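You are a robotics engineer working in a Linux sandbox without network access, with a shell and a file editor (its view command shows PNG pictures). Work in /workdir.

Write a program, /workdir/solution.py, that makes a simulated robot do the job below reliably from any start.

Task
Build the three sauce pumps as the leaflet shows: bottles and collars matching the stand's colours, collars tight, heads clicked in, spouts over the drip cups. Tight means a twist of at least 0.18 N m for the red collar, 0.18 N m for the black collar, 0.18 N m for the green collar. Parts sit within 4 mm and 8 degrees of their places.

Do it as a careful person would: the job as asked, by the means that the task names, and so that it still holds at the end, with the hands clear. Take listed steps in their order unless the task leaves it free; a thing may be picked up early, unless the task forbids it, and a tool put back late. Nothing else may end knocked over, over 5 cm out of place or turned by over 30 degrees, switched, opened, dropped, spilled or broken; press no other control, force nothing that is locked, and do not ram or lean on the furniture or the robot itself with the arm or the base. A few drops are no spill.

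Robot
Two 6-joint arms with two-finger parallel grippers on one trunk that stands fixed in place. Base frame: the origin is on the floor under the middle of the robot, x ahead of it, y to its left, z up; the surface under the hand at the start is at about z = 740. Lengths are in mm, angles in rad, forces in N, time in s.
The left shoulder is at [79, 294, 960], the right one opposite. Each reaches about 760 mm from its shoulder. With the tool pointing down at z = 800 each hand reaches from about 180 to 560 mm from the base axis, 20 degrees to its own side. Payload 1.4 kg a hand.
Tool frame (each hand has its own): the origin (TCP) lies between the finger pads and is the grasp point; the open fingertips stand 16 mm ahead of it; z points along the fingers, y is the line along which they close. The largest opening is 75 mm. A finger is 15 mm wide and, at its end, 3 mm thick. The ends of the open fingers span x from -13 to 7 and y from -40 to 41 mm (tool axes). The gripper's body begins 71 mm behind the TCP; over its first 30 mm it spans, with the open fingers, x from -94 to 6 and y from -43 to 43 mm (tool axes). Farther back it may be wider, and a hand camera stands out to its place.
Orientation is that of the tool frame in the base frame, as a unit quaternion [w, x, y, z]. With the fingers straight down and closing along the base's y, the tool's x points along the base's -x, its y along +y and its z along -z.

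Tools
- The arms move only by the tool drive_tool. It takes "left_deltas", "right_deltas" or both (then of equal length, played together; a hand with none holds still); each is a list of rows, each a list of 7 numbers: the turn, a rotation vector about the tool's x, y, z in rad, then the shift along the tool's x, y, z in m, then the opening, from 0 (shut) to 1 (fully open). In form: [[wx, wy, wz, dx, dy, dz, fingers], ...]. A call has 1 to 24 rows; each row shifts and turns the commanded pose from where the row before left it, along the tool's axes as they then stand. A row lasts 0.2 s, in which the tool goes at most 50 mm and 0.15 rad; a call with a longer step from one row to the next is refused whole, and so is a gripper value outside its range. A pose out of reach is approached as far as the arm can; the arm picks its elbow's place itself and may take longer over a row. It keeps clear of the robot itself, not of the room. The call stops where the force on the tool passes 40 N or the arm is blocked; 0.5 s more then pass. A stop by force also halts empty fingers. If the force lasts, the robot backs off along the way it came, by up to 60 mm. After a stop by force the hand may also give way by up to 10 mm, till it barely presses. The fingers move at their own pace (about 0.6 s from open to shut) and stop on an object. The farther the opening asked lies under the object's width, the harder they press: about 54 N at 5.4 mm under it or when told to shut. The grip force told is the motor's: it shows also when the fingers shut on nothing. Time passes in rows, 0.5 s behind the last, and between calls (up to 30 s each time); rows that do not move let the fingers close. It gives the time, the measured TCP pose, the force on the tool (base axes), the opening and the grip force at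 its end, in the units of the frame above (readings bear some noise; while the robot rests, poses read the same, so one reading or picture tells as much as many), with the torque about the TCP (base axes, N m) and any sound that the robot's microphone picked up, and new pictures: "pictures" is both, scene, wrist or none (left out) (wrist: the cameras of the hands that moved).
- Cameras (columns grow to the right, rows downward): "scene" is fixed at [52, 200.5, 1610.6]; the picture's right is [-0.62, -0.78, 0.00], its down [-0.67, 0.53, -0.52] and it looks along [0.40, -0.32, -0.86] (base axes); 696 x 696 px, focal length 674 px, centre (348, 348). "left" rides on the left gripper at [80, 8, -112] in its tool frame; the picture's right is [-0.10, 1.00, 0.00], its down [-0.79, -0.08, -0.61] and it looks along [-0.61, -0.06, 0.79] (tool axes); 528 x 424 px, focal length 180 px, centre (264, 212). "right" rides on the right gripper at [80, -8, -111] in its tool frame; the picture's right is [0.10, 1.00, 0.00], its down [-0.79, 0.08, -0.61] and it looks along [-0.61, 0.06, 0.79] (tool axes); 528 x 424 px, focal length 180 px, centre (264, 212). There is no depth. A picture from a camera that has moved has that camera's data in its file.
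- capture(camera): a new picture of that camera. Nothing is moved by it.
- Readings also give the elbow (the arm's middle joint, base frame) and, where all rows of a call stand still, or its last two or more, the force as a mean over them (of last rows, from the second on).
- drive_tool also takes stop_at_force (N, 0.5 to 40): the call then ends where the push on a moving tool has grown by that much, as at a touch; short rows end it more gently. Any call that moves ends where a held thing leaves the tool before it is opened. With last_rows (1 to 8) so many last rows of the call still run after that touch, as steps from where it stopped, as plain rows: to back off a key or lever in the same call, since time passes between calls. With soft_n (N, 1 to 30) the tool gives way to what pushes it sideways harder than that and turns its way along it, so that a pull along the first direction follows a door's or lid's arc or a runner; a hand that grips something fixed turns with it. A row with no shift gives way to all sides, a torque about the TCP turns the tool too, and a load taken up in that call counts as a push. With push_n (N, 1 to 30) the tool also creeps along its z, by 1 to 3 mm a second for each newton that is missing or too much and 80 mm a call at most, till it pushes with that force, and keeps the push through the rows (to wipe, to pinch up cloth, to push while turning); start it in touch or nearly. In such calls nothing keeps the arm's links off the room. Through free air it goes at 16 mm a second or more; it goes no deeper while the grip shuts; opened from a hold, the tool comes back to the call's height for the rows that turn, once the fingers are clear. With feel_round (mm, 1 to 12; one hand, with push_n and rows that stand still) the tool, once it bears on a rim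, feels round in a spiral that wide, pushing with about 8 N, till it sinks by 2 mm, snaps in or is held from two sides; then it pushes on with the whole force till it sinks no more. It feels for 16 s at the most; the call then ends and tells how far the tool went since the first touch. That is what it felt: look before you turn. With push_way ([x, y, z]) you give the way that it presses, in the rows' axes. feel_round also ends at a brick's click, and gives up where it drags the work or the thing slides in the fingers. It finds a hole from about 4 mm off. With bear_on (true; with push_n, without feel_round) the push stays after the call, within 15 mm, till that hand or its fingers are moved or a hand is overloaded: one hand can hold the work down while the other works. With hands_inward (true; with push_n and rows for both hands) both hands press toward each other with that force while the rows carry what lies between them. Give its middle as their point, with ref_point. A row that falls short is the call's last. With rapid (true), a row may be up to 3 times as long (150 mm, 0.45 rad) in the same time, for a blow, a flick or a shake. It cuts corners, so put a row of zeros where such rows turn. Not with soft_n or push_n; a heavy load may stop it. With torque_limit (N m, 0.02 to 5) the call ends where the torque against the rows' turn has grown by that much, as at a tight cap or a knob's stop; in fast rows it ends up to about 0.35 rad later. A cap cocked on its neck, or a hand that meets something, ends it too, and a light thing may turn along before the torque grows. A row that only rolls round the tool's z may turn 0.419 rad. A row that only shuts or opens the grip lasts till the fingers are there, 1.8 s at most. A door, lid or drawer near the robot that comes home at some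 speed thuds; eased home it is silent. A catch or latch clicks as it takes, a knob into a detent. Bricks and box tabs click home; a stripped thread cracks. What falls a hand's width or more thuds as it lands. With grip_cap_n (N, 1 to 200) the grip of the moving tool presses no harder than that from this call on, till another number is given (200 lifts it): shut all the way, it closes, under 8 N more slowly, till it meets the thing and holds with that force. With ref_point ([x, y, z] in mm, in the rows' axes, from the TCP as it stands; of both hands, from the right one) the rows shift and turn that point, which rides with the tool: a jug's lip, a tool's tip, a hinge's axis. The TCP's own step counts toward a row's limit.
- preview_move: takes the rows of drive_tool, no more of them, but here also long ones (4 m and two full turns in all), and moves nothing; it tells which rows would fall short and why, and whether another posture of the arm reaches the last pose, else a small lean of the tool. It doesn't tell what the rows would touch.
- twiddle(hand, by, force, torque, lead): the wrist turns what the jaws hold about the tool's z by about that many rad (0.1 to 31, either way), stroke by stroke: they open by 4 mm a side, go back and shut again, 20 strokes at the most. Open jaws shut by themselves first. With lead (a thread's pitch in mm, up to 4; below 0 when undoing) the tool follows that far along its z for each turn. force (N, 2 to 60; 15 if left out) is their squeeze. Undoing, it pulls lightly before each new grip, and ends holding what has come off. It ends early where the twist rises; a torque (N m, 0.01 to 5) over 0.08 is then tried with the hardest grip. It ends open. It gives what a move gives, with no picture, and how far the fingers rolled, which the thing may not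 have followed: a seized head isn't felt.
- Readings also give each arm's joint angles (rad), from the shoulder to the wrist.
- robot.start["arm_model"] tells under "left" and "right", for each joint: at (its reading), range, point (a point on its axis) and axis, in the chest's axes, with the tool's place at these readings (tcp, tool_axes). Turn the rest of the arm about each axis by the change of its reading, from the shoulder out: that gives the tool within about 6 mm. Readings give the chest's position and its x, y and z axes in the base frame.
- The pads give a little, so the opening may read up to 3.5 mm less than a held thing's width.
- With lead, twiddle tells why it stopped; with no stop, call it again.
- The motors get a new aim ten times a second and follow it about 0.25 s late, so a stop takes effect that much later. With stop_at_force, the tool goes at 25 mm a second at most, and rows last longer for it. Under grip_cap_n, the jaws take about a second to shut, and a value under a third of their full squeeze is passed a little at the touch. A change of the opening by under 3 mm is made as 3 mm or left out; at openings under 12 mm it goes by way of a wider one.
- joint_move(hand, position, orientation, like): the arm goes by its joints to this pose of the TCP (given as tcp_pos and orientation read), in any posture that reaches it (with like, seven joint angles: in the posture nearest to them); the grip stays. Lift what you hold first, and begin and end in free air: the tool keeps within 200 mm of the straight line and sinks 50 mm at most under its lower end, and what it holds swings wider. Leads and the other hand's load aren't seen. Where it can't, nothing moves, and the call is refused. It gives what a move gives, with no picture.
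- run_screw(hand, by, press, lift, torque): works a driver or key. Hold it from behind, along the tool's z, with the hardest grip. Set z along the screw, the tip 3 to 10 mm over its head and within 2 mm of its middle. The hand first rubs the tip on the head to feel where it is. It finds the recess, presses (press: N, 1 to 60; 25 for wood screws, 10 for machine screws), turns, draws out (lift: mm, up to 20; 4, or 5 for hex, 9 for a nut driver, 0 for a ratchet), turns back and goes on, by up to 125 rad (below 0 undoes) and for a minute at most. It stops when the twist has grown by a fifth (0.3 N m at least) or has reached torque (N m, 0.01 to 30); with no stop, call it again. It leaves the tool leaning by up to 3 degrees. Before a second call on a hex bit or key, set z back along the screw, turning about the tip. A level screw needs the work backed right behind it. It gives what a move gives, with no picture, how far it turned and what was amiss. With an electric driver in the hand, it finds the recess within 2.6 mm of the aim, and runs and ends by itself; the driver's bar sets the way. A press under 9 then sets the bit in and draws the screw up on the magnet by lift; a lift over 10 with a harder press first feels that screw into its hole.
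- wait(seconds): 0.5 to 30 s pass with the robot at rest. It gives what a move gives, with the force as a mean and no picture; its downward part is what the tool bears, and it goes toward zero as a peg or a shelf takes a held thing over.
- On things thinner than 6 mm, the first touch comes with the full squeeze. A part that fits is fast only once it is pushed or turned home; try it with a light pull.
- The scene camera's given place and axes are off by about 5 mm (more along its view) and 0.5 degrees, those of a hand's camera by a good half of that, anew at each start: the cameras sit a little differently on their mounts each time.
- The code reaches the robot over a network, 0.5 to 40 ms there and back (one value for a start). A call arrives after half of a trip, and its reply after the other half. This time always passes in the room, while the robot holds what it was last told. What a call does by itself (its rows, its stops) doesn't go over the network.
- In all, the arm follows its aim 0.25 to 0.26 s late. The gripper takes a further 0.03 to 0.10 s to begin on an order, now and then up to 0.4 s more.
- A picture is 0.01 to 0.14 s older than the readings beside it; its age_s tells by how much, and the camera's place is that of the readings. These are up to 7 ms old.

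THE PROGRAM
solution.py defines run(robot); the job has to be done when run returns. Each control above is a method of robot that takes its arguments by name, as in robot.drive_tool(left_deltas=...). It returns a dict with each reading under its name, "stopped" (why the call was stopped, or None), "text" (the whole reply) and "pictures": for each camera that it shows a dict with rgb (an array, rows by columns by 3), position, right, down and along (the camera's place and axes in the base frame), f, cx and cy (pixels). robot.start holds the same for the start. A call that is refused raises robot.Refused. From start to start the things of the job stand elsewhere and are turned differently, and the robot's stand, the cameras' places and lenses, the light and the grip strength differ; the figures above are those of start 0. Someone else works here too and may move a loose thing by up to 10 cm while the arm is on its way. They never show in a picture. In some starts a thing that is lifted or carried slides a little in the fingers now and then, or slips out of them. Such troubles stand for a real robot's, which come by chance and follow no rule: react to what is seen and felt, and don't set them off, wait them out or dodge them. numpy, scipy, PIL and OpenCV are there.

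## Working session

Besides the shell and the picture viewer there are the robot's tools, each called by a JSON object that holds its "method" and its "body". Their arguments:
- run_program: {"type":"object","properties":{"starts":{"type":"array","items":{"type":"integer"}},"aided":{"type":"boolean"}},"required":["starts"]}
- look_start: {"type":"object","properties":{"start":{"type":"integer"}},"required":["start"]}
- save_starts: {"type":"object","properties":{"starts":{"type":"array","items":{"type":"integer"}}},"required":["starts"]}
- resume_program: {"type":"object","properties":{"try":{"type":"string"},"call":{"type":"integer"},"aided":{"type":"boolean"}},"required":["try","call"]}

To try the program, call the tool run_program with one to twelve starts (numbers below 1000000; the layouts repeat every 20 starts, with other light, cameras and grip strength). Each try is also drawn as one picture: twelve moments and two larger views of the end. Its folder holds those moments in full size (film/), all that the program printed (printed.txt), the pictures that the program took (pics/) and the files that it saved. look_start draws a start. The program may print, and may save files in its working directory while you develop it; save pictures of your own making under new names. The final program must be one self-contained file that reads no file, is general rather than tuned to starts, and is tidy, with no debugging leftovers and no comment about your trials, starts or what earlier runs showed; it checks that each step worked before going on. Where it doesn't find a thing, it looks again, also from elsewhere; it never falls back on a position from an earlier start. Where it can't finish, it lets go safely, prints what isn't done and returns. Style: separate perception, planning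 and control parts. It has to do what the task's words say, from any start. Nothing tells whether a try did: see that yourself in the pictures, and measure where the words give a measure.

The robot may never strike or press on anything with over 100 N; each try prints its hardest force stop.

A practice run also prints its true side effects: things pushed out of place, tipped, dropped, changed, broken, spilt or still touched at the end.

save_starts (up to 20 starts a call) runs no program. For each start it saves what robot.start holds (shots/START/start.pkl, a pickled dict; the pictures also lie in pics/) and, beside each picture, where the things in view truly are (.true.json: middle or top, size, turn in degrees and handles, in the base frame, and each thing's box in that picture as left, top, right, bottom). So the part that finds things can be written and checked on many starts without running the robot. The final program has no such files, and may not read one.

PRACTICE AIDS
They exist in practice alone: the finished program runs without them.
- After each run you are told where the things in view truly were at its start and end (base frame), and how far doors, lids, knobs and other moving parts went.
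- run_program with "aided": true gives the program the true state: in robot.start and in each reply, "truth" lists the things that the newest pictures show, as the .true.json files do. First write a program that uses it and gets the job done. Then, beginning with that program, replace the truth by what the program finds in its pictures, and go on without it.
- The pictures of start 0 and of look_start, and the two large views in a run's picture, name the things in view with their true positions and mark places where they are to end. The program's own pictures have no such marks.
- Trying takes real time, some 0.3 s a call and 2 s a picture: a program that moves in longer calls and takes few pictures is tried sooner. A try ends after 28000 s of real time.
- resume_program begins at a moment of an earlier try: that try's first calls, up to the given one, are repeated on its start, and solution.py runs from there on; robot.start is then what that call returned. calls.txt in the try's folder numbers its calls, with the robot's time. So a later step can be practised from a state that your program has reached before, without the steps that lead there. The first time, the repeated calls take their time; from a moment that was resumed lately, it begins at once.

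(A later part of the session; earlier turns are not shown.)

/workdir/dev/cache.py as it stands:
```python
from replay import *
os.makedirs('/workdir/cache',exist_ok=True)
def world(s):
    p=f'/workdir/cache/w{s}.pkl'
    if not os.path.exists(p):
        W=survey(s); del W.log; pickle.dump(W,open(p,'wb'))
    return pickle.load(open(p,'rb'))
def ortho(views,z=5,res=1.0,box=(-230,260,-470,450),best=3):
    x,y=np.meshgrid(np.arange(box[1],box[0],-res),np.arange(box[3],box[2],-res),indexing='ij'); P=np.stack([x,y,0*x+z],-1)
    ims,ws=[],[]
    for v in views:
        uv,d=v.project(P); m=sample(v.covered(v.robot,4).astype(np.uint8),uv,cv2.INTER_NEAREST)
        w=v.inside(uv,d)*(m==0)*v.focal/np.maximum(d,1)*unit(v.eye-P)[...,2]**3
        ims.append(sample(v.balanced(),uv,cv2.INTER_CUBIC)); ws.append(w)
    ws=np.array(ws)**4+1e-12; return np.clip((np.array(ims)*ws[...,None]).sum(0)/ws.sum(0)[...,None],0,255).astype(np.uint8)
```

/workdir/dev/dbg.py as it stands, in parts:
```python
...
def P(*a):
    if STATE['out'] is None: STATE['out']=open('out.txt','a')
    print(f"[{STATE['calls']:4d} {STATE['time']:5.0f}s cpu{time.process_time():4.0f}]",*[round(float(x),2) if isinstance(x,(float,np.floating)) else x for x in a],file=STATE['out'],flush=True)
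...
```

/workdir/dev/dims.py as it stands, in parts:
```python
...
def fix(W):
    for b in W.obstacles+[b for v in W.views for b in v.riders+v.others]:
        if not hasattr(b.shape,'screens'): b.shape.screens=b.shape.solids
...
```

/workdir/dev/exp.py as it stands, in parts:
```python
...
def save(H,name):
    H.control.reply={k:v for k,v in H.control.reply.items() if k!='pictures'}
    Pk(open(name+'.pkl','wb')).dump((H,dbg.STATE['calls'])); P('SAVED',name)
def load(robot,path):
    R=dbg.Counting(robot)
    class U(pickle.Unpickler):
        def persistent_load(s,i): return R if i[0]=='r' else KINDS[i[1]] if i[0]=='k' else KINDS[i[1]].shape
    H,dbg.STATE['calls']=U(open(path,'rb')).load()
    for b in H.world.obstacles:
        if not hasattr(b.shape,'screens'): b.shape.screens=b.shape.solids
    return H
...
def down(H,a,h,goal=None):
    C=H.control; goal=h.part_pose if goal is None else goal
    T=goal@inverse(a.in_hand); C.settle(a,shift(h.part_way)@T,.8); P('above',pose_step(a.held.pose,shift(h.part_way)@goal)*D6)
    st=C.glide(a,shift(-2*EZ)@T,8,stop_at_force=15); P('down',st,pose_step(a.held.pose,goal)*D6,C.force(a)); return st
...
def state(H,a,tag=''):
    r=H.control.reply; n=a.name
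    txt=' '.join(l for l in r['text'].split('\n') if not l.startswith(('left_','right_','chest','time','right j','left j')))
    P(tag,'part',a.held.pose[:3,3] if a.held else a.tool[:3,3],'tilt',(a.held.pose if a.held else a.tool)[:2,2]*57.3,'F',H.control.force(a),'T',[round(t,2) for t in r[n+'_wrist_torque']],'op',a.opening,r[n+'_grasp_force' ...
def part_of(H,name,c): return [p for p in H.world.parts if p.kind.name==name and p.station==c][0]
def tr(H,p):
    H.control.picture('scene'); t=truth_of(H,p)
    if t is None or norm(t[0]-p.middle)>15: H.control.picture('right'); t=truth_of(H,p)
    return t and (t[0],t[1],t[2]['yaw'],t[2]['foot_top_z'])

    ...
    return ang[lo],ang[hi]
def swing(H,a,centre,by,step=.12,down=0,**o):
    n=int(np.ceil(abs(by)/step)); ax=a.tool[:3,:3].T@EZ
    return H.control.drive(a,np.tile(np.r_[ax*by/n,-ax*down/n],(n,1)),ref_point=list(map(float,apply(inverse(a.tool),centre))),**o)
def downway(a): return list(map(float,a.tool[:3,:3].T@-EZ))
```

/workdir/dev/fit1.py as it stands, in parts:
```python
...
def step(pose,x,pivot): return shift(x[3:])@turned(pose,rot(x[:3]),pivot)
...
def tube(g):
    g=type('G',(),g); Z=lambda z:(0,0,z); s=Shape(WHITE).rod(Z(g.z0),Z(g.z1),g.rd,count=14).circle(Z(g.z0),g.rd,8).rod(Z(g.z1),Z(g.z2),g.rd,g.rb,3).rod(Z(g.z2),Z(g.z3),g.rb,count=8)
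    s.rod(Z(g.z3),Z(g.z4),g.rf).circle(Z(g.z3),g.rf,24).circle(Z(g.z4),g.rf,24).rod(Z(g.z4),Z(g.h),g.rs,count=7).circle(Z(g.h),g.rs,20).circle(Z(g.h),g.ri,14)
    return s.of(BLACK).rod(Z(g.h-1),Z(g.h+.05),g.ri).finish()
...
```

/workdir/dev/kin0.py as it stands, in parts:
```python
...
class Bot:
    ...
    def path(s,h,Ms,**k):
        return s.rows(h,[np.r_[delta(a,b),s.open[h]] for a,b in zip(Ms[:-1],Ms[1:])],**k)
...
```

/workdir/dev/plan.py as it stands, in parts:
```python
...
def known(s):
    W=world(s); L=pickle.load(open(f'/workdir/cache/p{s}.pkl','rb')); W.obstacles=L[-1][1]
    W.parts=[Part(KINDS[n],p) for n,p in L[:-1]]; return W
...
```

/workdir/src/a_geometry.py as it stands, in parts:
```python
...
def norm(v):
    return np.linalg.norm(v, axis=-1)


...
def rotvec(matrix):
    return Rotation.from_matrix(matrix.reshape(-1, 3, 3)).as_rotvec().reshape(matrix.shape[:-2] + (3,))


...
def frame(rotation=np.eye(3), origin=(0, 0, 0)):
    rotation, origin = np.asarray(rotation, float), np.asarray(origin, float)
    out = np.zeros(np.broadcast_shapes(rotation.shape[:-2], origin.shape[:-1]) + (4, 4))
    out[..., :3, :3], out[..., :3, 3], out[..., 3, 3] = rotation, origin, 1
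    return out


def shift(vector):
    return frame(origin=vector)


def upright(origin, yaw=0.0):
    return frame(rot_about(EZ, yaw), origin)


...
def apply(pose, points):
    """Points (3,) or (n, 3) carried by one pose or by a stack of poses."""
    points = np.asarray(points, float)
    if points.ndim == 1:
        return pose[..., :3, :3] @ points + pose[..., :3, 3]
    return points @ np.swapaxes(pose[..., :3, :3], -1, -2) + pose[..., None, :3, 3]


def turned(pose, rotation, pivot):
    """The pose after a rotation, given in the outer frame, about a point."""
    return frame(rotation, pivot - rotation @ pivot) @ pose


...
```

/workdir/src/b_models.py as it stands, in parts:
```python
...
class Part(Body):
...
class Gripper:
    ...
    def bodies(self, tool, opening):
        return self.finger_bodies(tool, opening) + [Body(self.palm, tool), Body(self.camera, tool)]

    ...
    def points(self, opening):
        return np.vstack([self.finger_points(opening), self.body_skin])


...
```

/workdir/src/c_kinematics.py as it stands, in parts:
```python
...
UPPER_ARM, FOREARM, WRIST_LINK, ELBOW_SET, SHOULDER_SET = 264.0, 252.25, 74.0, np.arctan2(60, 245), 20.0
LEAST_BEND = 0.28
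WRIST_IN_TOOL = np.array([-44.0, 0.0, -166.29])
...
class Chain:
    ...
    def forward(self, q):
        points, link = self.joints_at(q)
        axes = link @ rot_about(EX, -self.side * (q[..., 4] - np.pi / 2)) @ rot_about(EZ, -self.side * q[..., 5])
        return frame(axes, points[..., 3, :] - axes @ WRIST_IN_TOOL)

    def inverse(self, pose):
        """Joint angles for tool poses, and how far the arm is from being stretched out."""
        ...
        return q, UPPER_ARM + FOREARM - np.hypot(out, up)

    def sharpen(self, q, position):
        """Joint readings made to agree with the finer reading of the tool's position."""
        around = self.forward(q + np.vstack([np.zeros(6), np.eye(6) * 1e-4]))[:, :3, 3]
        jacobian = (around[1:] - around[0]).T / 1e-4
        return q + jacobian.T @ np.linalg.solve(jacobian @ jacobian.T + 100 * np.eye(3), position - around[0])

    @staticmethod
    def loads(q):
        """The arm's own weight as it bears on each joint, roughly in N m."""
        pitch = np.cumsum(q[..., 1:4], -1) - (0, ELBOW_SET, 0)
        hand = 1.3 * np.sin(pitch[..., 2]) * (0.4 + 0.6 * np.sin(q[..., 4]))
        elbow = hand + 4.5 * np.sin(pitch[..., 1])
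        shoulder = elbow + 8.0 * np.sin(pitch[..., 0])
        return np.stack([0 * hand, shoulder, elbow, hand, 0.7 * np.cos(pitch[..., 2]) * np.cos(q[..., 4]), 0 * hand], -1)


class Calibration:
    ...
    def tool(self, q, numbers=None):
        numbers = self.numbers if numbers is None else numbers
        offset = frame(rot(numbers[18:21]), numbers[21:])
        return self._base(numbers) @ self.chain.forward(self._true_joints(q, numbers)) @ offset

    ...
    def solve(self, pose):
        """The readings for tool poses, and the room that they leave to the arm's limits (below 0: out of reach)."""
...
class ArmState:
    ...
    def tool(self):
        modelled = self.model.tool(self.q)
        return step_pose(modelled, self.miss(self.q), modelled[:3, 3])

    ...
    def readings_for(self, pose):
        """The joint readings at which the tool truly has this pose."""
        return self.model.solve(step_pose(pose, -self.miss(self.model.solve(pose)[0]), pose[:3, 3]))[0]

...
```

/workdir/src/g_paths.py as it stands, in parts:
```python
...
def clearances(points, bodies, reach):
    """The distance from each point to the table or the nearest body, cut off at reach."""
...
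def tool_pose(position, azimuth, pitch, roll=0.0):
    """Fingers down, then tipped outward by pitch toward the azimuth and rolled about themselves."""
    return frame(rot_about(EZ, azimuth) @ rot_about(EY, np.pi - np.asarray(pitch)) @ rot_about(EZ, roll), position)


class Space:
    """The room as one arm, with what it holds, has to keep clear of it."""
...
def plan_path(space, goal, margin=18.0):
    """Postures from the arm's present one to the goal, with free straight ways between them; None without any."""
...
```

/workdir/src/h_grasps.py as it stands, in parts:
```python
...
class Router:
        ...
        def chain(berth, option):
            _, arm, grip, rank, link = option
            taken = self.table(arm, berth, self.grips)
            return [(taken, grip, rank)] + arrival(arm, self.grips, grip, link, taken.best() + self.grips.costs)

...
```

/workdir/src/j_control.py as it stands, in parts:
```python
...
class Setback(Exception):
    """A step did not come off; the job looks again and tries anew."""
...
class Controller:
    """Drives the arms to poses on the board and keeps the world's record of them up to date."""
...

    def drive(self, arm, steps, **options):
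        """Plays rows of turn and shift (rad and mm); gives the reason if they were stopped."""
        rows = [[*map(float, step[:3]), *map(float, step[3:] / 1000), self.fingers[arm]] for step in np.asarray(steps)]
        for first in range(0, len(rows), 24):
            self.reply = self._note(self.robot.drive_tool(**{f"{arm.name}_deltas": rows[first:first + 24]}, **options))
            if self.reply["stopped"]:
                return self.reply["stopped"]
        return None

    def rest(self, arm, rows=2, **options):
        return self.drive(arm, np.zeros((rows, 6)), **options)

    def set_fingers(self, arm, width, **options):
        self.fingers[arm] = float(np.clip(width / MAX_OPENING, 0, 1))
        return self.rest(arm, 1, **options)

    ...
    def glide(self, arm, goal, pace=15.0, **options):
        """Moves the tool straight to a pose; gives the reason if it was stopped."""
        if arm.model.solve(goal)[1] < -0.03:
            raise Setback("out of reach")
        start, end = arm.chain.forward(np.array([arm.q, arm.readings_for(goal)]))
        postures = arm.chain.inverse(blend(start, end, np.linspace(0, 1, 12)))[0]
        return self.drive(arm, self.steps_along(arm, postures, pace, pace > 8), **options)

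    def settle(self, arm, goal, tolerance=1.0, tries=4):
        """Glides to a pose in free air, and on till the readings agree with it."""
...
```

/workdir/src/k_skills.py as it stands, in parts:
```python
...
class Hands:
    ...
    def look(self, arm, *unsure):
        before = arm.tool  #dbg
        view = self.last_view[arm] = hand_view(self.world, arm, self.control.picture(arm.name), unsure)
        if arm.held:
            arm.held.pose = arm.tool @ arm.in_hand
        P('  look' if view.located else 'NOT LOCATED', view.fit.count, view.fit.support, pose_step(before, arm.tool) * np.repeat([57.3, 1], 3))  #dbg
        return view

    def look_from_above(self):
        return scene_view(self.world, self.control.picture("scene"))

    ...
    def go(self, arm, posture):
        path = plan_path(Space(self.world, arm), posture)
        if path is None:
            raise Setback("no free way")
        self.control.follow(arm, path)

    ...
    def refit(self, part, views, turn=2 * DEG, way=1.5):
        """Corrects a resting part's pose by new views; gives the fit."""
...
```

```bash
cd /workdir && cat > dev/arcs.py <<'E'
from plan import *
from dims import fix
def run(s):
    W=known(s); fix(W); W.parts=[]; out=[]
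    for c,y in STATION_Y.items(): W.parts+=[Part(BOTTLES[c],upright((POCKET_X,y,PLATE_Z))),Part(TUBE,upright((POCKET_X,y,18.6)))]
    for c,y in STATION_Y.items():
        row=[]
        for a in W.arms:
          best=[]
          for tilt in (0,15,25,35,45,55,65,-25,-45):
            az=np.arange(-50,51)*5*DEG; T=tool_pose(np.zeros(3),az,abs(tilt)*DEG,np.pi*(tilt<0)); T=shift((POCKET_X,y,109))@T@shift((1,0,-6))
            q,room=a.model.solve(T); cl=clearances(apply(T,GRIPPER.points(50)),W.bodies(),10).min(1); ok=(room>.05)&(cl>2)
            lab,n=ndimage.label(ok); best.append(5*max([(lab==k+1).sum()-1 for k in range(n)]+[0]))
          if max(best): row.append(a.name[0]+str(best))
        out.append(f'{s} {c:5s} d={norm((W.arms[1].root-(POCKET_X,y,0))[:2]):.0f} '+' '.join(row))
    return '\n'.join(out)
if __name__=='__main__':
    for s in (0,1,3,5,9,12): print(run(s))
E
python dev/arcs.py
```

```text
0 red   d=503 l[0, 0, 0, 0, np.int64(65), np.int64(90), np.int64(110), 0, 0] r[np.int64(25), np.int64(175), np.int64(175), np.int64(135), np.int64(135), np.int64(95), np.int64(90), np.int64(25), np.int64(25)]
0 black d=478 l[0, 0, 0, 0, 0, np.int64(10), np.int64(25), 0, 0] r[np.int64(65), np.int64(225), np.int64(195), np.int64(185), np.int64(175), np.int64(70), np.int64(70), np.int64(20), 0]
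0 green d=466 r[np.int64(95), np.int64(225), np.int64(205), np.int64(175), np.int64(170), np.int64(125), np.int64(120), np.int64(40), np.int64(25)]
1 red   d=493 l[0, 0, 0, 0, 0, np.int64(60), np.int64(85), 0, 0] r[np.int64(40), np.int64(205), np.int64(185), np.int64(145), np.int64(145), np.int64(100), np.int64(95), np.int64(30), np.int64(25)]
1 black d=477 r[np.int64(65), np.int64(220), np.int64(195), np.int64(185), np.int64(175), np.int64(70), np.int64(70), np.int64(20), 0]
1 green d=473 r[np.int64(70), np.int64(220), np.int64(200), np.int64(165), np.int64(160), np.int64(115), np.int64(115), np.int64(35), np.int64(30)]
3 red   d=644 l[0, 0, 0, np.int64(65), np.int64(100), np.int64(115), np.int64(125), 0, np.int64(0)] r[0, 0, 0, 0, np.int64(45), np.int64(45), np.int64(55), 0, 0]
3 black d=606 l[0, 0, 0, 0, np.int64(60), np.int64(50), np.int64(55), 0, 0] r[0, 0, 0, np.int64(50), np.int64(90), np.int64(65), np.int64(70), 0, 0]
3 green d=576 l[0, 0, 0, 0, 0, np.int64(20), np.int64(35), 0, 0] r[0, 0, 0, np.int64(95), np.int64(115), np.int64(115), np.int64(120), np.int64(0), np.int64(0)]
5 red   d=462 l[0, 0, 0, 0, np.int64(60), np.int64(90), np.int64(105), 0, 0] r[np.int64(235), np.int64(220), np.int64(205), np.int64(150), np.int64(145), np.int64(100), np.int64(100), np.int64(40), np.int64(30)]
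5 black d=445 l[0, 0, 0, 0, 0, np.int64(5), np.int64(15), 0, 0] r[np.int64(235), np.int64(220), np.int64(210), np.int64(195), np.int64(185), np.int64(70), np.int64(70), np.int64(20), 0]
5 green d=442 r[np.int64(235), np.int64(225), np.int64(215), np.int64(170), np.int64(165), np.int64(120), np.int64(115), np.int64(45), np.int64(30)]
9 red   d=525 l[0, 0, np.int64(110), np.int64(135), np.int64(140), np.int64(140), np.int64(140), np.int64(10), np.int64(15)] r[0, np.int64(50), np.int64(135), np.int64(115), np.int64(115), np.int64(80), np.int64(75), np.int64(20), np.int64(20)]
9 black d=486 l[0, 0, 0, np.int64(80), np.int64(110), np.int64(55), np.int64(60), 0, np.int64(0)] r[np.int64(50), np.int64(220), np.int64(190), np.int64(180), np.int64(170), np.int64(70), np.int64(70), np.int64(15), np.int64(10)]
9 green d=458 l[0, 0, 0, 0, np.int64(50), np.int64(30), np.int64(40), 0, 0] r[np.int64(235), np.int64(225), np.int64(215), np.int64(190), np.int64(180), np.int64(130), np.int64(130), np.int64(40), np.int64(15)]
12 red   d=535 l[0, 0, 0, np.int64(50), np.int64(95), np.int64(110), np.int64(120), 0, 0] r[0, 0, np.int64(115), np.int64(115), np.int64(120), np.int64(80), np.int64(80), np.int64(15), np.int64(10)]
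12 black d=504 l[0, 0, 0, 0, np.int64(25), np.int64(30), np.int64(40), 0, 0] r[np.int64(25), np.int64(180), np.int64(170), np.int64(170), np.int64(165), np.int64(70), np.int64(70), np.int64(20), np.int64(0)]
12 green d=485 l[0, 0, 0, 0, 0, 0, np.int64(10), 0, 0] r[np.int64(55), np.int64(220), np.int64(190), np.int64(175), np.int64(170), np.int64(130), np.int64(125), np.int64(35), np.int64(20)]
```

```bash
cd /workdir && cat >> dev/exp.py <<'E'
def strokes(H,centre,ignore,tilts=(25,35,45,55)):
    best=[]
    for a in H.world.arms:
        for tilt in tilts:
            az=np.arange(-36,37)*5*DEG; T=shift(centre)@tool_pose(np.zeros(3),az,tilt*DEG)@shift((1,0,-6))
            q,room=a.model.solve(T); cl=clearances(apply(T,GRIPPER.points(52)),H.world.bodies(ignore),10).min(1); lab,n=ndimage.label((room>.12)&(cl>3))
            for k in range(n): i=np.flatnonzero(lab==k+1); best.append((min(len(i),30)-tilt/20,a,T[i[-1]],az[i[-1]]-az[i[0]],tilt))
    return max(best,key=lambda b:b[0])[1:]
E
cat > solution.py <<'E'
import sys; sys.path[:0]=['/workdir/src','/workdir/dev']
from exp import *
def run(robot):
    H=load(robot,'/workdir/runs/021_start0/down.pkl'); C=H.control; a=H.world.arms[1]; p=a.held; tube=part_of(H,'tube','red'); b=part_of(H,'bottle','red')
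    C.set_fingers(a,52); C.rest(a); a.held=None; P(tr(H,p)); C.glide(a,a.tool@shift(-60*EZ)); tube.pose=upright((57,80.5,18.6)); p.pose=upright((57,80.5,110)); p.station='red'
    a,T,span,tilt=strokes(H,p.middle,[p]); P(span/DEG,tilt)
    H.go(a,a.readings_for(T@shift(-55*EZ))); v=H.look(a,p); H.refit(p,[v,H.look_from_above()],.1,3); P(p.middle,tr(H,p))
    a,T,span,tilt=strokes(H,p.middle,[p]); C.settle(a,T); H.refit(p,[H.look(a,p)]); T=strokes(H,p.middle,[p],[tilt])[1]; C.settle(a,T); H.saved=(span,); save(H,'ready')
    for stroke in range(5):
        C.set_fingers(a,0,grip_cap_n=20); C.rest(a,1); state(H,a,'regrip'); P(tr(H,p)); done=0
        for k in range(int(span/.6)):
            st=swing(H,a,apply(a.tool,(-1,0,6)),-.6,push_n=3,push_way=downway(a),torque_limit=.25); done+=.6; state(H,a,f'turn {st}'); P('     ',tr(H,p),tr(H,b)[2])
            if st: save(H,'stop'); return
        C.set_fingers(a,52); swing(H,a,apply(a.tool,(-1,0,6)),done); H.refit(p,[H.look(a,p)],.05,3); C.settle(a,strokes(H,p.middle,[p],[tilt])[1])
E
```

```text
(no output)
```

{"method": "resume_program", "body": {"try": "021_start0", "call": 236, "aided": true}}

```text
start 0: the program crashed; ended at 254 s after 5 calls; force stops 1, the hardest at 79 N; side effects: none; picture: runs/022_start0/film.png
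truly, at the start (base frame, mm): red bottle middle [504.0, 114.0, 802.0], turned 72.0 degrees; pump tube middle [582.0, -368.0, 765.0], turned 13.0 degrees; spring middle [673.0, -444.0, 758.0], turned 175.0 degrees; drip cup middle [320.0, -197.0, 756.0], turned 167.0 degrees; black bottle middle [608.0, 36.0, 802.0], turned 72.0 degrees; pump tube middle [410.0, -356.0, 762.0], turned -51.0 degrees; spring middle [672.0, -324.0, 747.0], turned -90.0 degrees; drip cup middle [469.0, 10.0, 760.0], turned 178.0 degrees; green bottle middle [610.0, 115.0, 802.0], turned -90.0 degrees; pump tube middle [615.0, -500.0, 816.0], turned -90.0 degrees; spring middle [471.0, -542.0, 768.0], turned -133.0 degrees; drip cup middle [365.0, 26.0, 760.0], turned -90.0 degrees; red collar middle [359.0, 131.0, 758.0], turned -92.0 degrees; pump head middle [377.0, -428.0, 760.0], turned -178.0 degrees; black collar middle [301.0, -17.0, 748.0], turned 26.0 degrees; pump head middle [383.0, -271.0, 760.0], turned 85.0 degrees
truly, at the end (base frame, mm): red bottle middle [547.0, -107.0, 812.0], turned 0.0 degrees; pump tube middle [584.0, -368.0, 765.0], turned 13.0 degrees; drip cup middle [319.0, -197.0, 756.0], turned 167.0 degrees; black bottle middle [545.0, -190.0, 810.0], turned 89.0 degrees; pump tube middle [549.0, -105.0, 830.0], turned 56.0 degrees; spring middle [672.0, -324.0, 747.0], turned -90.0 degrees; drip cup middle [479.0, -110.0, 768.0], turned 8.0 degrees; green bottle middle [544.0, -269.0, 810.0], turned -90.0 degrees; pump tube middle [545.0, -269.0, 828.0], turned -21.0 degrees; drip cup middle [365.0, 26.0, 760.0], turned -90.0 degrees; red collar middle [549.0, -102.0, 867.0], turned -125.0 degrees; black collar middle [301.0, -17.0, 748.0], turned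 26.0 degrees; pump head middle [383.0, -271.0, 760.0], turned 85.0 degrees; green collar middle [430.0, 136.0, 758.0], turned -90.0 degrees; pump head middle [421.0, -500.0, 773.0], turned -90.0 degrees; pump stand middle [510.0, -190.0, 772.0], turned -90.0 degrees
Traceback (most recent call last):
  File "solution.py", line 7, in run
    H.go(a,a.readings_for(T@shift(-55*EZ))); v=H.look(a,p); H.refit(p,[v,H.look_from_above()],.1,3); P(p.middle,tr(H,p))
    ~~~~^^^^^^^^^^^^^^^^^^^^^^^^^^^^^^^^^^^
  File "/workdir/src/k_skills.py", line 48, in go
    self.control.follow(arm, path)
    ~~~~~~~~~~~~~~~~~~~^^^^^^^^^^^
  File "/workdir/src/j_control.py", line 77, in follow
    raise Setback(stopped)
j_control.Setback: stopped in row 11 (right hand): the force on the tool passed its limit at 79 N (the readings are from after the stop); the commanded pose is now the measured one
```

```bash
cd /workdir && d=$(ls -d runs/*|tail -1); cat $d/out.txt | cut -c1-330; tail -5 $d/printed.txt
```

```text
[ 239   249s cpu   0] (array([ 56.,  80., 114.]), 0, -125.0, [856.0, 872.0])
[ 240   250s cpu   1] 155.0 25
    self.control.follow(arm, path)
    ~~~~~~~~~~~~~~~~~~~^^^^^^^^^^^
  File "/workdir/src/j_control.py", line 77, in follow
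    raise Setback(stopped)
j_control.Setback: stopped in row 11 (right hand): the force on the tool passed its limit at 79 N (the readings are from after the stop); the commanded pose is now the measured one
```

```bash
cd /tmp/w && cat > t.py <<'E'
import sys; sys.path[:0]=['/workdir/src','/workdir/dev']
from exp import *
np.set_printoptions(precision=2)
class R: start={}
H=load(R(),'/workdir/runs/021_start0/down.pkl'); a=H.world.arms[1]; p=a.held; tube=part_of(H,'tube','red')
a.held=None; a.opening=52; print(a.q, a.model.solve(a.tool)[1],a.model.numbers[6:12]); a.q=a.readings_for(a.tool@shift(-60*EZ)); print(a.q); tube.pose=upright((57,80.5,18.6)); p.pose=upright((57,80.5,110))
a,T,span,tilt=strokes(H,p.middle,[p]); print(a.model.solve(T),a.model.solve(T@shift(-55*EZ)))
path=plan_path(Space(H.world,a),a.readings_for(T@shift(-55*EZ))); print(path)
for q in np.linspace(path[0],path[-1],8): print(a.model.tool(q)[:3,3])
E
python t.py; tail -3 /workdir/runs/022*/replies.txt | cut -c1-400
```

```text
[ 0.6   0.89  1.04  1.06  1.97 -1.72] 0.3315012682262348 [-0.02 -0.    0.01  0.09 -0.02  0.  ]
[ 0.65  0.88  0.83  1.29  1.97 -1.68]
(array([ 0.33,  1.  ,  0.75,  1.24,  1.15, -1.41]), np.float64(0.1579111634743477)) (array([ 0.29,  1.13,  0.27,  1.59,  1.15, -1.46]), np.float64(-0.17267456018589028))
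[[ 0.65  0.88  0.83  1.29  1.97 -1.68]
 [ 0.29  1.    0.31  1.46  1.15 -1.46]
 [ 0.29  1.12  0.31  1.57  1.15 -1.46]]
[ 42.92  97.5  185.03]
[ 47.07  89.76 177.68]
[ 50.4   82.74 172.04]
[ 53.13  76.37 168.23]
[ 55.47  70.52 166.34]
[ 57.57  65.   166.46]
[ 59.56  59.61 168.6 ]
[ 61.53  54.14 172.79]
238 drive_tool {} | right joints allow a turn about the tool's z of: [1.047, -0.175]
240 drive_tool {} | right joints allow a turn about the tool's z of: [0.524, -0.349]
241 drive_tool {} | right joints allow a turn about the tool's z of: [0.0, -0.698] stops so far: 1, the hardest at 79 N stopped in row 11 (right hand): the force on the tool passed its limit at 79 N (the readings are from after the stop); the commanded pose is now the measured one
```

```bash
cd /workdir
python - <<'E'
s=open('src/c_kinematics.py').read()
s=s.replace("LEAST_BEND = 0.28","LEAST_BEND = 0.35")
open('src/c_kinematics.py','w').write(s)
s=open('src/j_control.py').read()
s=s.replace('''        rows = [[*map(float, step[:3])''','''        self.check_reach(arm, np.asarray(steps))
        rows = [[*map(float, step[:3])''')
s=s.replace('''    def drive(self, arm''','''    @staticmethod
    def check_reach(arm, steps):
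        """Refuses rows that would stretch the arm out, since it cannot be steered there."""
        poses = itertools.accumulate(frame(rot(steps[:, :3]), steps[:, 3:]), np.matmul, initial=arm.chain.forward(arm.q))
        bend = arm.chain.inverse(np.array(list(poses)))[0][:, 2] - ELBOW_SET
        if bend.min() < min(bend[0] - 0.02, LEAST_BEND - 0.06):
            raise Setback("out of reach")

    def drive(self, arm''')
open('src/j_control.py','w').write(s)
s=open('dev/exp.py').read()
a=s.index('def swing'); b=s.index('def downway')
s=s[:a]+'''def swing(H,a,centre,by,step=.12,down=0,**o):
    n=int(np.ceil(abs(by)/step)); L=inverse(a.tool)@shift(-down/n*EZ)@turned(a.tool,rot(by/n*EZ),centre)
    return H.control.drive(a,np.tile(np.r_[rotvec(L[:3,:3]),L[:3,3]],(n,1)),**o)
'''+s[b:]
open('dev/exp.py','w').write(s)
s=open('solution.py').read()
s=s.replace("H.go(a,a.readings_for(T@shift(-55*EZ)))","M=turned(T,rot(-span/2*EZ),p.middle); H.go(a,a.readings_for(M@shift(-55*EZ)))").replace("C.settle(a,T); H.refit","C.settle(a,turned(T,rot(-span/2*EZ),p.middle)); swing(H,a,p.middle,span/2); H.refit").replace("80.5,110","80.5,106")
open('solution.py','w').write(s)
E
```

```text
(no output)
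```

{"method": "resume_program", "body": {"try": "021_start0", "call": 236, "aided": true}}

```text
start 0: the program ran to its end; ended at 335 s after 102 calls; force stops 0; side effects: pu collar chilli is still touched; picture: runs/023_start0/film.png
truly, at the start (base frame, mm): red bottle middle [504.0, 114.0, 802.0], turned 72.0 degrees; pump tube middle [582.0, -368.0, 765.0], turned 13.0 degrees; spring middle [673.0, -444.0, 758.0], turned 175.0 degrees; drip cup middle [320.0, -197.0, 756.0], turned 167.0 degrees; black bottle middle [608.0, 36.0, 802.0], turned 72.0 degrees; pump tube middle [410.0, -356.0, 762.0], turned -51.0 degrees; spring middle [672.0, -324.0, 747.0], turned -90.0 degrees; drip cup middle [469.0, 10.0, 760.0], turned 178.0 degrees; green bottle middle [610.0, 115.0, 802.0], turned -90.0 degrees; pump tube middle [615.0, -500.0, 816.0], turned -90.0 degrees; spring middle [471.0, -542.0, 768.0], turned -133.0 degrees; drip cup middle [365.0, 26.0, 760.0], turned -90.0 degrees; red collar middle [359.0, 131.0, 758.0], turned -92.0 degrees; pump head middle [377.0, -428.0, 760.0], turned -178.0 degrees; black collar middle [301.0, -17.0, 748.0], turned 26.0 degrees; pump head middle [383.0, -271.0, 760.0], turned 85.0 degrees
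truly, at the end (base frame, mm): red bottle middle [545.0, -110.0, 810.0], turned 2.0 degrees; pump tube middle [584.0, -368.0, 765.0], turned 13.0 degrees; drip cup middle [319.0, -197.0, 756.0], turned 167.0 degrees; black bottle middle [545.0, -190.0, 810.0], turned 89.0 degrees; pump tube middle [545.0, -110.0, 828.0], turned 58.0 degrees; spring middle [672.0, -324.0, 747.0], turned -90.0 degrees; drip cup middle [479.0, -110.0, 768.0], turned 8.0 degrees; green bottle middle [545.0, -269.0, 810.0], turned -90.0 degrees; pump tube middle [545.0, -269.0, 828.0], turned -21.0 degrees; drip cup middle [365.0, 26.0, 760.0], turned -90.0 degrees; red collar middle [545.0, -109.0, 858.0], turned 50.0 degrees; pump head middle [377.0, -428.0, 760.0], turned -178.0 degrees; black collar middle [301.0, -17.0, 748.0], turned 26.0 degrees; pump head middle [383.0, -271.0, 760.0], turned 85.0 degrees; green collar middle [430.0, 136.0, 758.0], turned -90.0 degrees; pump stand middle [510.0, -190.0, 772.0], turned -90.0 degrees
```

```bash
cd /workdir && d=$(ls -d runs/*|tail -1); cat $d/out.txt | cut -c1-330; tail -5 $d/printed.txt
```

```text
[ 239   249s cpu   1] (array([ 56.,  80., 114.]), 0, -125.0, [856.0, 872.0])
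[ 240   250s cpu   1] 155.0 25
[ 242   255s cpu   1]   look 552 0.63 [-0.2  0.   0.1 -0.5  1.6 -0.4]
[ 243   255s cpu   1]   refit red collar [-0.   0.  -0.  -1.1 -0.3 -0.1] 53 0.88
[ 244   255s cpu   1] [ 55.9  80.2 113.9] (array([ 56.,  80., 114.]), 0, -125.0, [856.0, 872.0])
[ 248   260s cpu   1]   look 484 0.63 [-0.4  0.2  0.1 -3.9 -0.8 -2.1]
[ 248   260s cpu   1]   refit red collar [ 1.8  1.  -0.   0.3 -0.2  0.8] 38 0.58
[ 252   264s cpu   1] SAVED ready
[ 254   266s cpu   1] regrip part [ 57.2  76.5 119. ] tilt [-4.4 24. ] F [-3.7 -0.7 -1.4] T [0.02, -0.02, 0.0] op 41.2 16.3 
[ 255   266s cpu   1] (array([ 55.,  80., 116.]), 0, -125.0, [858.0, 874.0])
[ 256   268s cpu   1] turn None part [ 53.   77.5 113.8] tilt [ 9.5 22.8] F [ 4.1  1.7 11.4] T [-0.11, 0.21, 0.07] op 41.2 16.2 
[ 258   268s cpu   1]       (array([ 57.,  81., 114.]), 1, -159.0, [856.0, 872.0]) 0.0
[ 259   270s cpu   1] turn None part [ 54.5  78.4 115.9] tilt [21.  13.5] F [3.3 1.  6.8] T [-0.09, 0.21, 0.04] op 41.2 16.0 
[ 261   270s cpu   1]       (array([ 57.,  81., 114.]), 1, 167.0, [856.0, 872.0]) 0.0
[ 262   272s cpu   1] turn None part [ 54.3  79.  115.1] tilt [24.9 -1.2] F [-7.2 -2.4  6.4] T [0.04, 0.13, 0.12] op 41.2 16.2 
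[ 264   272s cpu   1]       (array([ 57.,  81., 113.]), 1, 133.0, [855.0, 872.0]) 0.0
[ 265   273s cpu   1] turn None part [ 55.5  80.5 115.5] tilt [ 20.  -15.4] F [-8.9 -3.2  2.1] T [-0.04, 0.08, 0.09] op 41.2 15.7 
[ 267   273s cpu   1]       (array([ 57.,  81., 113.]), 1, 99.0, [855.0, 871.0]) 0.0
[ 270   279s cpu   1]   look 471 0.63 [ 0.  -0.1  0.   0.5  0.4  0.3]
[ 270   279s cpu   1]   refit red collar [-1.7 -1.1  0.1 -1.1  4.6 -3.4] 22 0.57
[ 276   284s cpu   1] regrip part [ 55.5  80.7 116.3] tilt [-4.5 23.8] F [-6.  -1.7 -0.9] T [0.01, -0.08, -0.05] op 40.6 16.1 
[ 277   284s cpu   1] (array([ 54.,  81., 115.]), 1, 99.0, [857.0, 874.0])
[ 278   286s cpu   1] turn None part [ 54.7  81.5 112. ] tilt [ 9.7 22.6] F [ 5.6  0.2 11.3] T [-0.13, 0.35, 0.04] op 40.9 16.9 
[ 280   286s cpu   1]       (array([ 56.,  81., 112.]), 0, 65.0, [854.0, 870.0]) 0.0
[ 281   287s cpu   1] turn None part [ 55.2  82.  112.3] tilt [21.2 13. ] F [4.8 1.6 8.5] T [-0.04, 0.32, 0.12] op 40.6 16.5 
[ 283   287s cpu   1]       (array([ 56.,  81., 112.]), 0, 31.0, [854.0, 870.0]) 0.0
[ 284   289s cpu   1] turn None part [ 55.6  82.4 112.4] tilt [25.2 -1.6] F [6.3 2.  8.1] T [0.06, 0.23, 0.02] op 40.6 15.9 
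[ 286   289s cpu   2]       (array([ 56.,  82., 112.]), 1, -3.0, [854.0, 870.0]) 0.0
[ 287   292s cpu   2] turn None part [ 56.4  83.7 112.3] tilt [ 19.7 -16. ] F [-8.6 -5.9  2.7] T [0.04, -0.02, 0.12] op 40.6 16.2 
[ 289   292s cpu   2]       (array([ 57.,  82., 112.]), 1, -38.0, [853.0, 870.0]) 0.0
[ 292   297s cpu   2]   look 458 0.61 [ 0.1 -0.1  0.1  0.6  0.6  1.3]
[ 292   297s cpu   2]   refit red collar [ 0.3  1.8 -0.  -0.1 -3.3 -0.6] 25 0.59
[ 296   301s cpu   2] regrip part [ 56.3  78.2 117.1] tilt [-3.8 23.6] F [1.3 0.1 2.1] T [0.05, 0.02, -0.02] op 41.2 16.1 
[ 297   301s cpu   2] (array([ 55.,  80., 111.]), 0, -36.0, [853.0, 869.0])
[ 298   303s cpu   2] turn None part [ 54.1  78.7 114.4] tilt [ 9.7 22.4] F [ 4.1 -0.6 11. ] T [-0.04, 0.17, 0.09] op 41.2 16.1 
[ 300   303s cpu   2]       (array([ 57.,  81., 111.]), 0, -70.0, [853.0, 869.0]) 0.0
[ 301   305s cpu   2] turn None part [ 53.1  79.4 115. ] tilt [20.8 12.3] F [3.6 1.9 7.6] T [-0.06, 0.22, 0.1] op 40.9 16.2 
[ 303   305s cpu   2]       (array([ 56.,  81., 111.]), 0, -104.0, [853.0, 869.0]) 0.0
[ 304   307s cpu   2] turn None part [ 52.9  80.6 114.7] tilt [24.1 -1.7] F [-10.7  -5.1   2.9] T [0.12, 0.01, 0.06] op 40.9 15.9 
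[ 306   307s cpu   2]       (array([ 57.,  81., 110.]), 0, -138.0, [852.0, 869.0]) 0.0
[ 307   308s cpu   2] turn None part [ 54.2  81.8 114.8] tilt [ 19.  -15.2] F [3.5 2.  5.2] T [0.09, 0.05, 0.09] op 40.9 16.1 
[ 309   308s cpu   2]       (array([ 56.,  81., 110.]), 0, -172.0, [852.0, 868.0]) 0.0
[ 312   314s cpu   2]   look 483 0.63 [-0.  -0.1 -0.1  0.3 -0.2  0.2]
[ 312   314s cpu   2]   refit red collar [-0.3 -1.8 -0.   0.2  2.8 -1.7] 26 0.55
[ 315   317s cpu   2] regrip part [ 55.5  80.3 113.6] tilt [-4.1 24. ] F [0.5 0.  0.8] T [0.0, -0.01, -0.01] op 41.2 16.0 
[ 316   317s cpu   2] (array([ 54.,  81., 110.]), 0, -172.0, [852.0, 868.0])
[ 317   318s cpu   2] turn None part [ 53.6  80.2 109.6] tilt [ 9.5 22.3] F [ 3.  -1.8 13.5] T [-0.07, 0.19, 0.08] op 41.5 15.9 
[ 319   318s cpu   2]       (array([ 56.,  81., 109.]), 0, 154.0, [851.0, 868.0]) -2.0
[ 320   320s cpu   2] turn None part [ 53.2  80.5 110.3] tilt [20.6 12.9] F [-0.4 -1.2  6.5] T [0.03, 0.12, 0.08] op 41.2 16.8 
[ 322   320s cpu   2]       (array([ 56.,  81., 109.]), 0, 120.0, [851.0, 867.0]) -2.0
[ 323   322s cpu   2] turn None part [ 52.9  81.3 110. ] tilt [24.3 -1.1] F [-4.1 -2.2  5.4] T [0.06, 0.09, 0.1] op 41.2 16.0 
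[ 325   322s cpu   2]       (array([ 56.,  81., 109.]), 0, 86.0, [851.0, 867.0]) -2.0
[ 326   324s cpu   2] turn None part [ 54.   82.9 110.2] tilt [ 19.5 -15.2] F [-6.8 -4.8  2.8] T [0.06, 0.0, 0.1] op 41.2 16.1 
[ 328   324s cpu   2]       (array([ 56.,  81., 109.]), 1, 52.0, [850.0, 867.0]) -2.0
[ 331   330s cpu   2]   look 462 0.61 [-0.   0.  -0.1  0.  -0.7  0.1]
[ 331   330s cpu   2]   refit red collar [ 1.9 -0.9  0.  -0.4 -2.3 -1.4] 31 0.56
[ 334   334s cpu   2] regrip part [ 55.3  78.  112.9] tilt [-4.1 23.8] F [4.3 1.1 1.4] T [-0.07, 0.08, -0.09] op 40.9 15.7 
[ 335   334s cpu   2] (array([ 54.,  80., 109.]), 1, 54.0, [850.0, 867.0])
[ 336   335s cpu   2] turn stopped in row 3 (right hand): the torque grew by the amount asked; the commanded pose is now the measured one part [ 54.7  77.7 111.3] tilt [-0.7 24.1] F [-9.8 -2.5  0. ] T [0.04, -0.04, -0.01] op 41.2 17.2 stopped in row 3 (right hand): the torque grew by the amount asked; the commanded pose is now t
[ 338   335s cpu   2]       (array([ 55.,  81., 108.]), 0, 50.0, [850.0, 867.0]) 2.0
[ 338   335s cpu   2] SAVED stop
```

```bash
cd /workdir; wc -l src/*.py dev/*.py; ls runs
```

```text
   285 src/a_geometry.py
   274 src/b_models.py
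   187 src/c_kinematics.py
   288 src/d_vision.py
    75 src/e_world.py
   278 src/f_detect.py
   129 src/g_paths.py
   343 src/h_grasps.py
   106 src/j_control.py
   154 src/k_skills.py
    18 dev/arcs.py
    15 dev/cache.py
    27 dev/dbg.py
    22 dev/det.py
    38 dev/dims.py
    31 dev/dv.py
   112 dev/exp.py
    48 dev/fingers.py
   141 dev/fit0.py
   206 dev/fit1.py
    67 dev/kin0.py
    10 dev/mont.py
    33 dev/plan.py
    24 dev/replay.py
     7 dev/show.py
    11 dev/t.py
  2929 total
002_start0
003_start0
004_start0
005_start0
005_start20
005_start40
006_start1
007_start100
007_start101
007_start102
007_start103
007_start104
007_start105
007_start106
007_start107
007_start108
007_start109
008_start110
008_start111
008_start112
008_start113
008_start114
008_start115
008_start116
008_start117
008_start118
008_start119
009_start0
010_start0
011_start0
012_start0
013_start0
014_start0
015_start0
016_start0
017_start0
018_start0
019_start0
020_start0
021_start0
022_start0
023_start0
```

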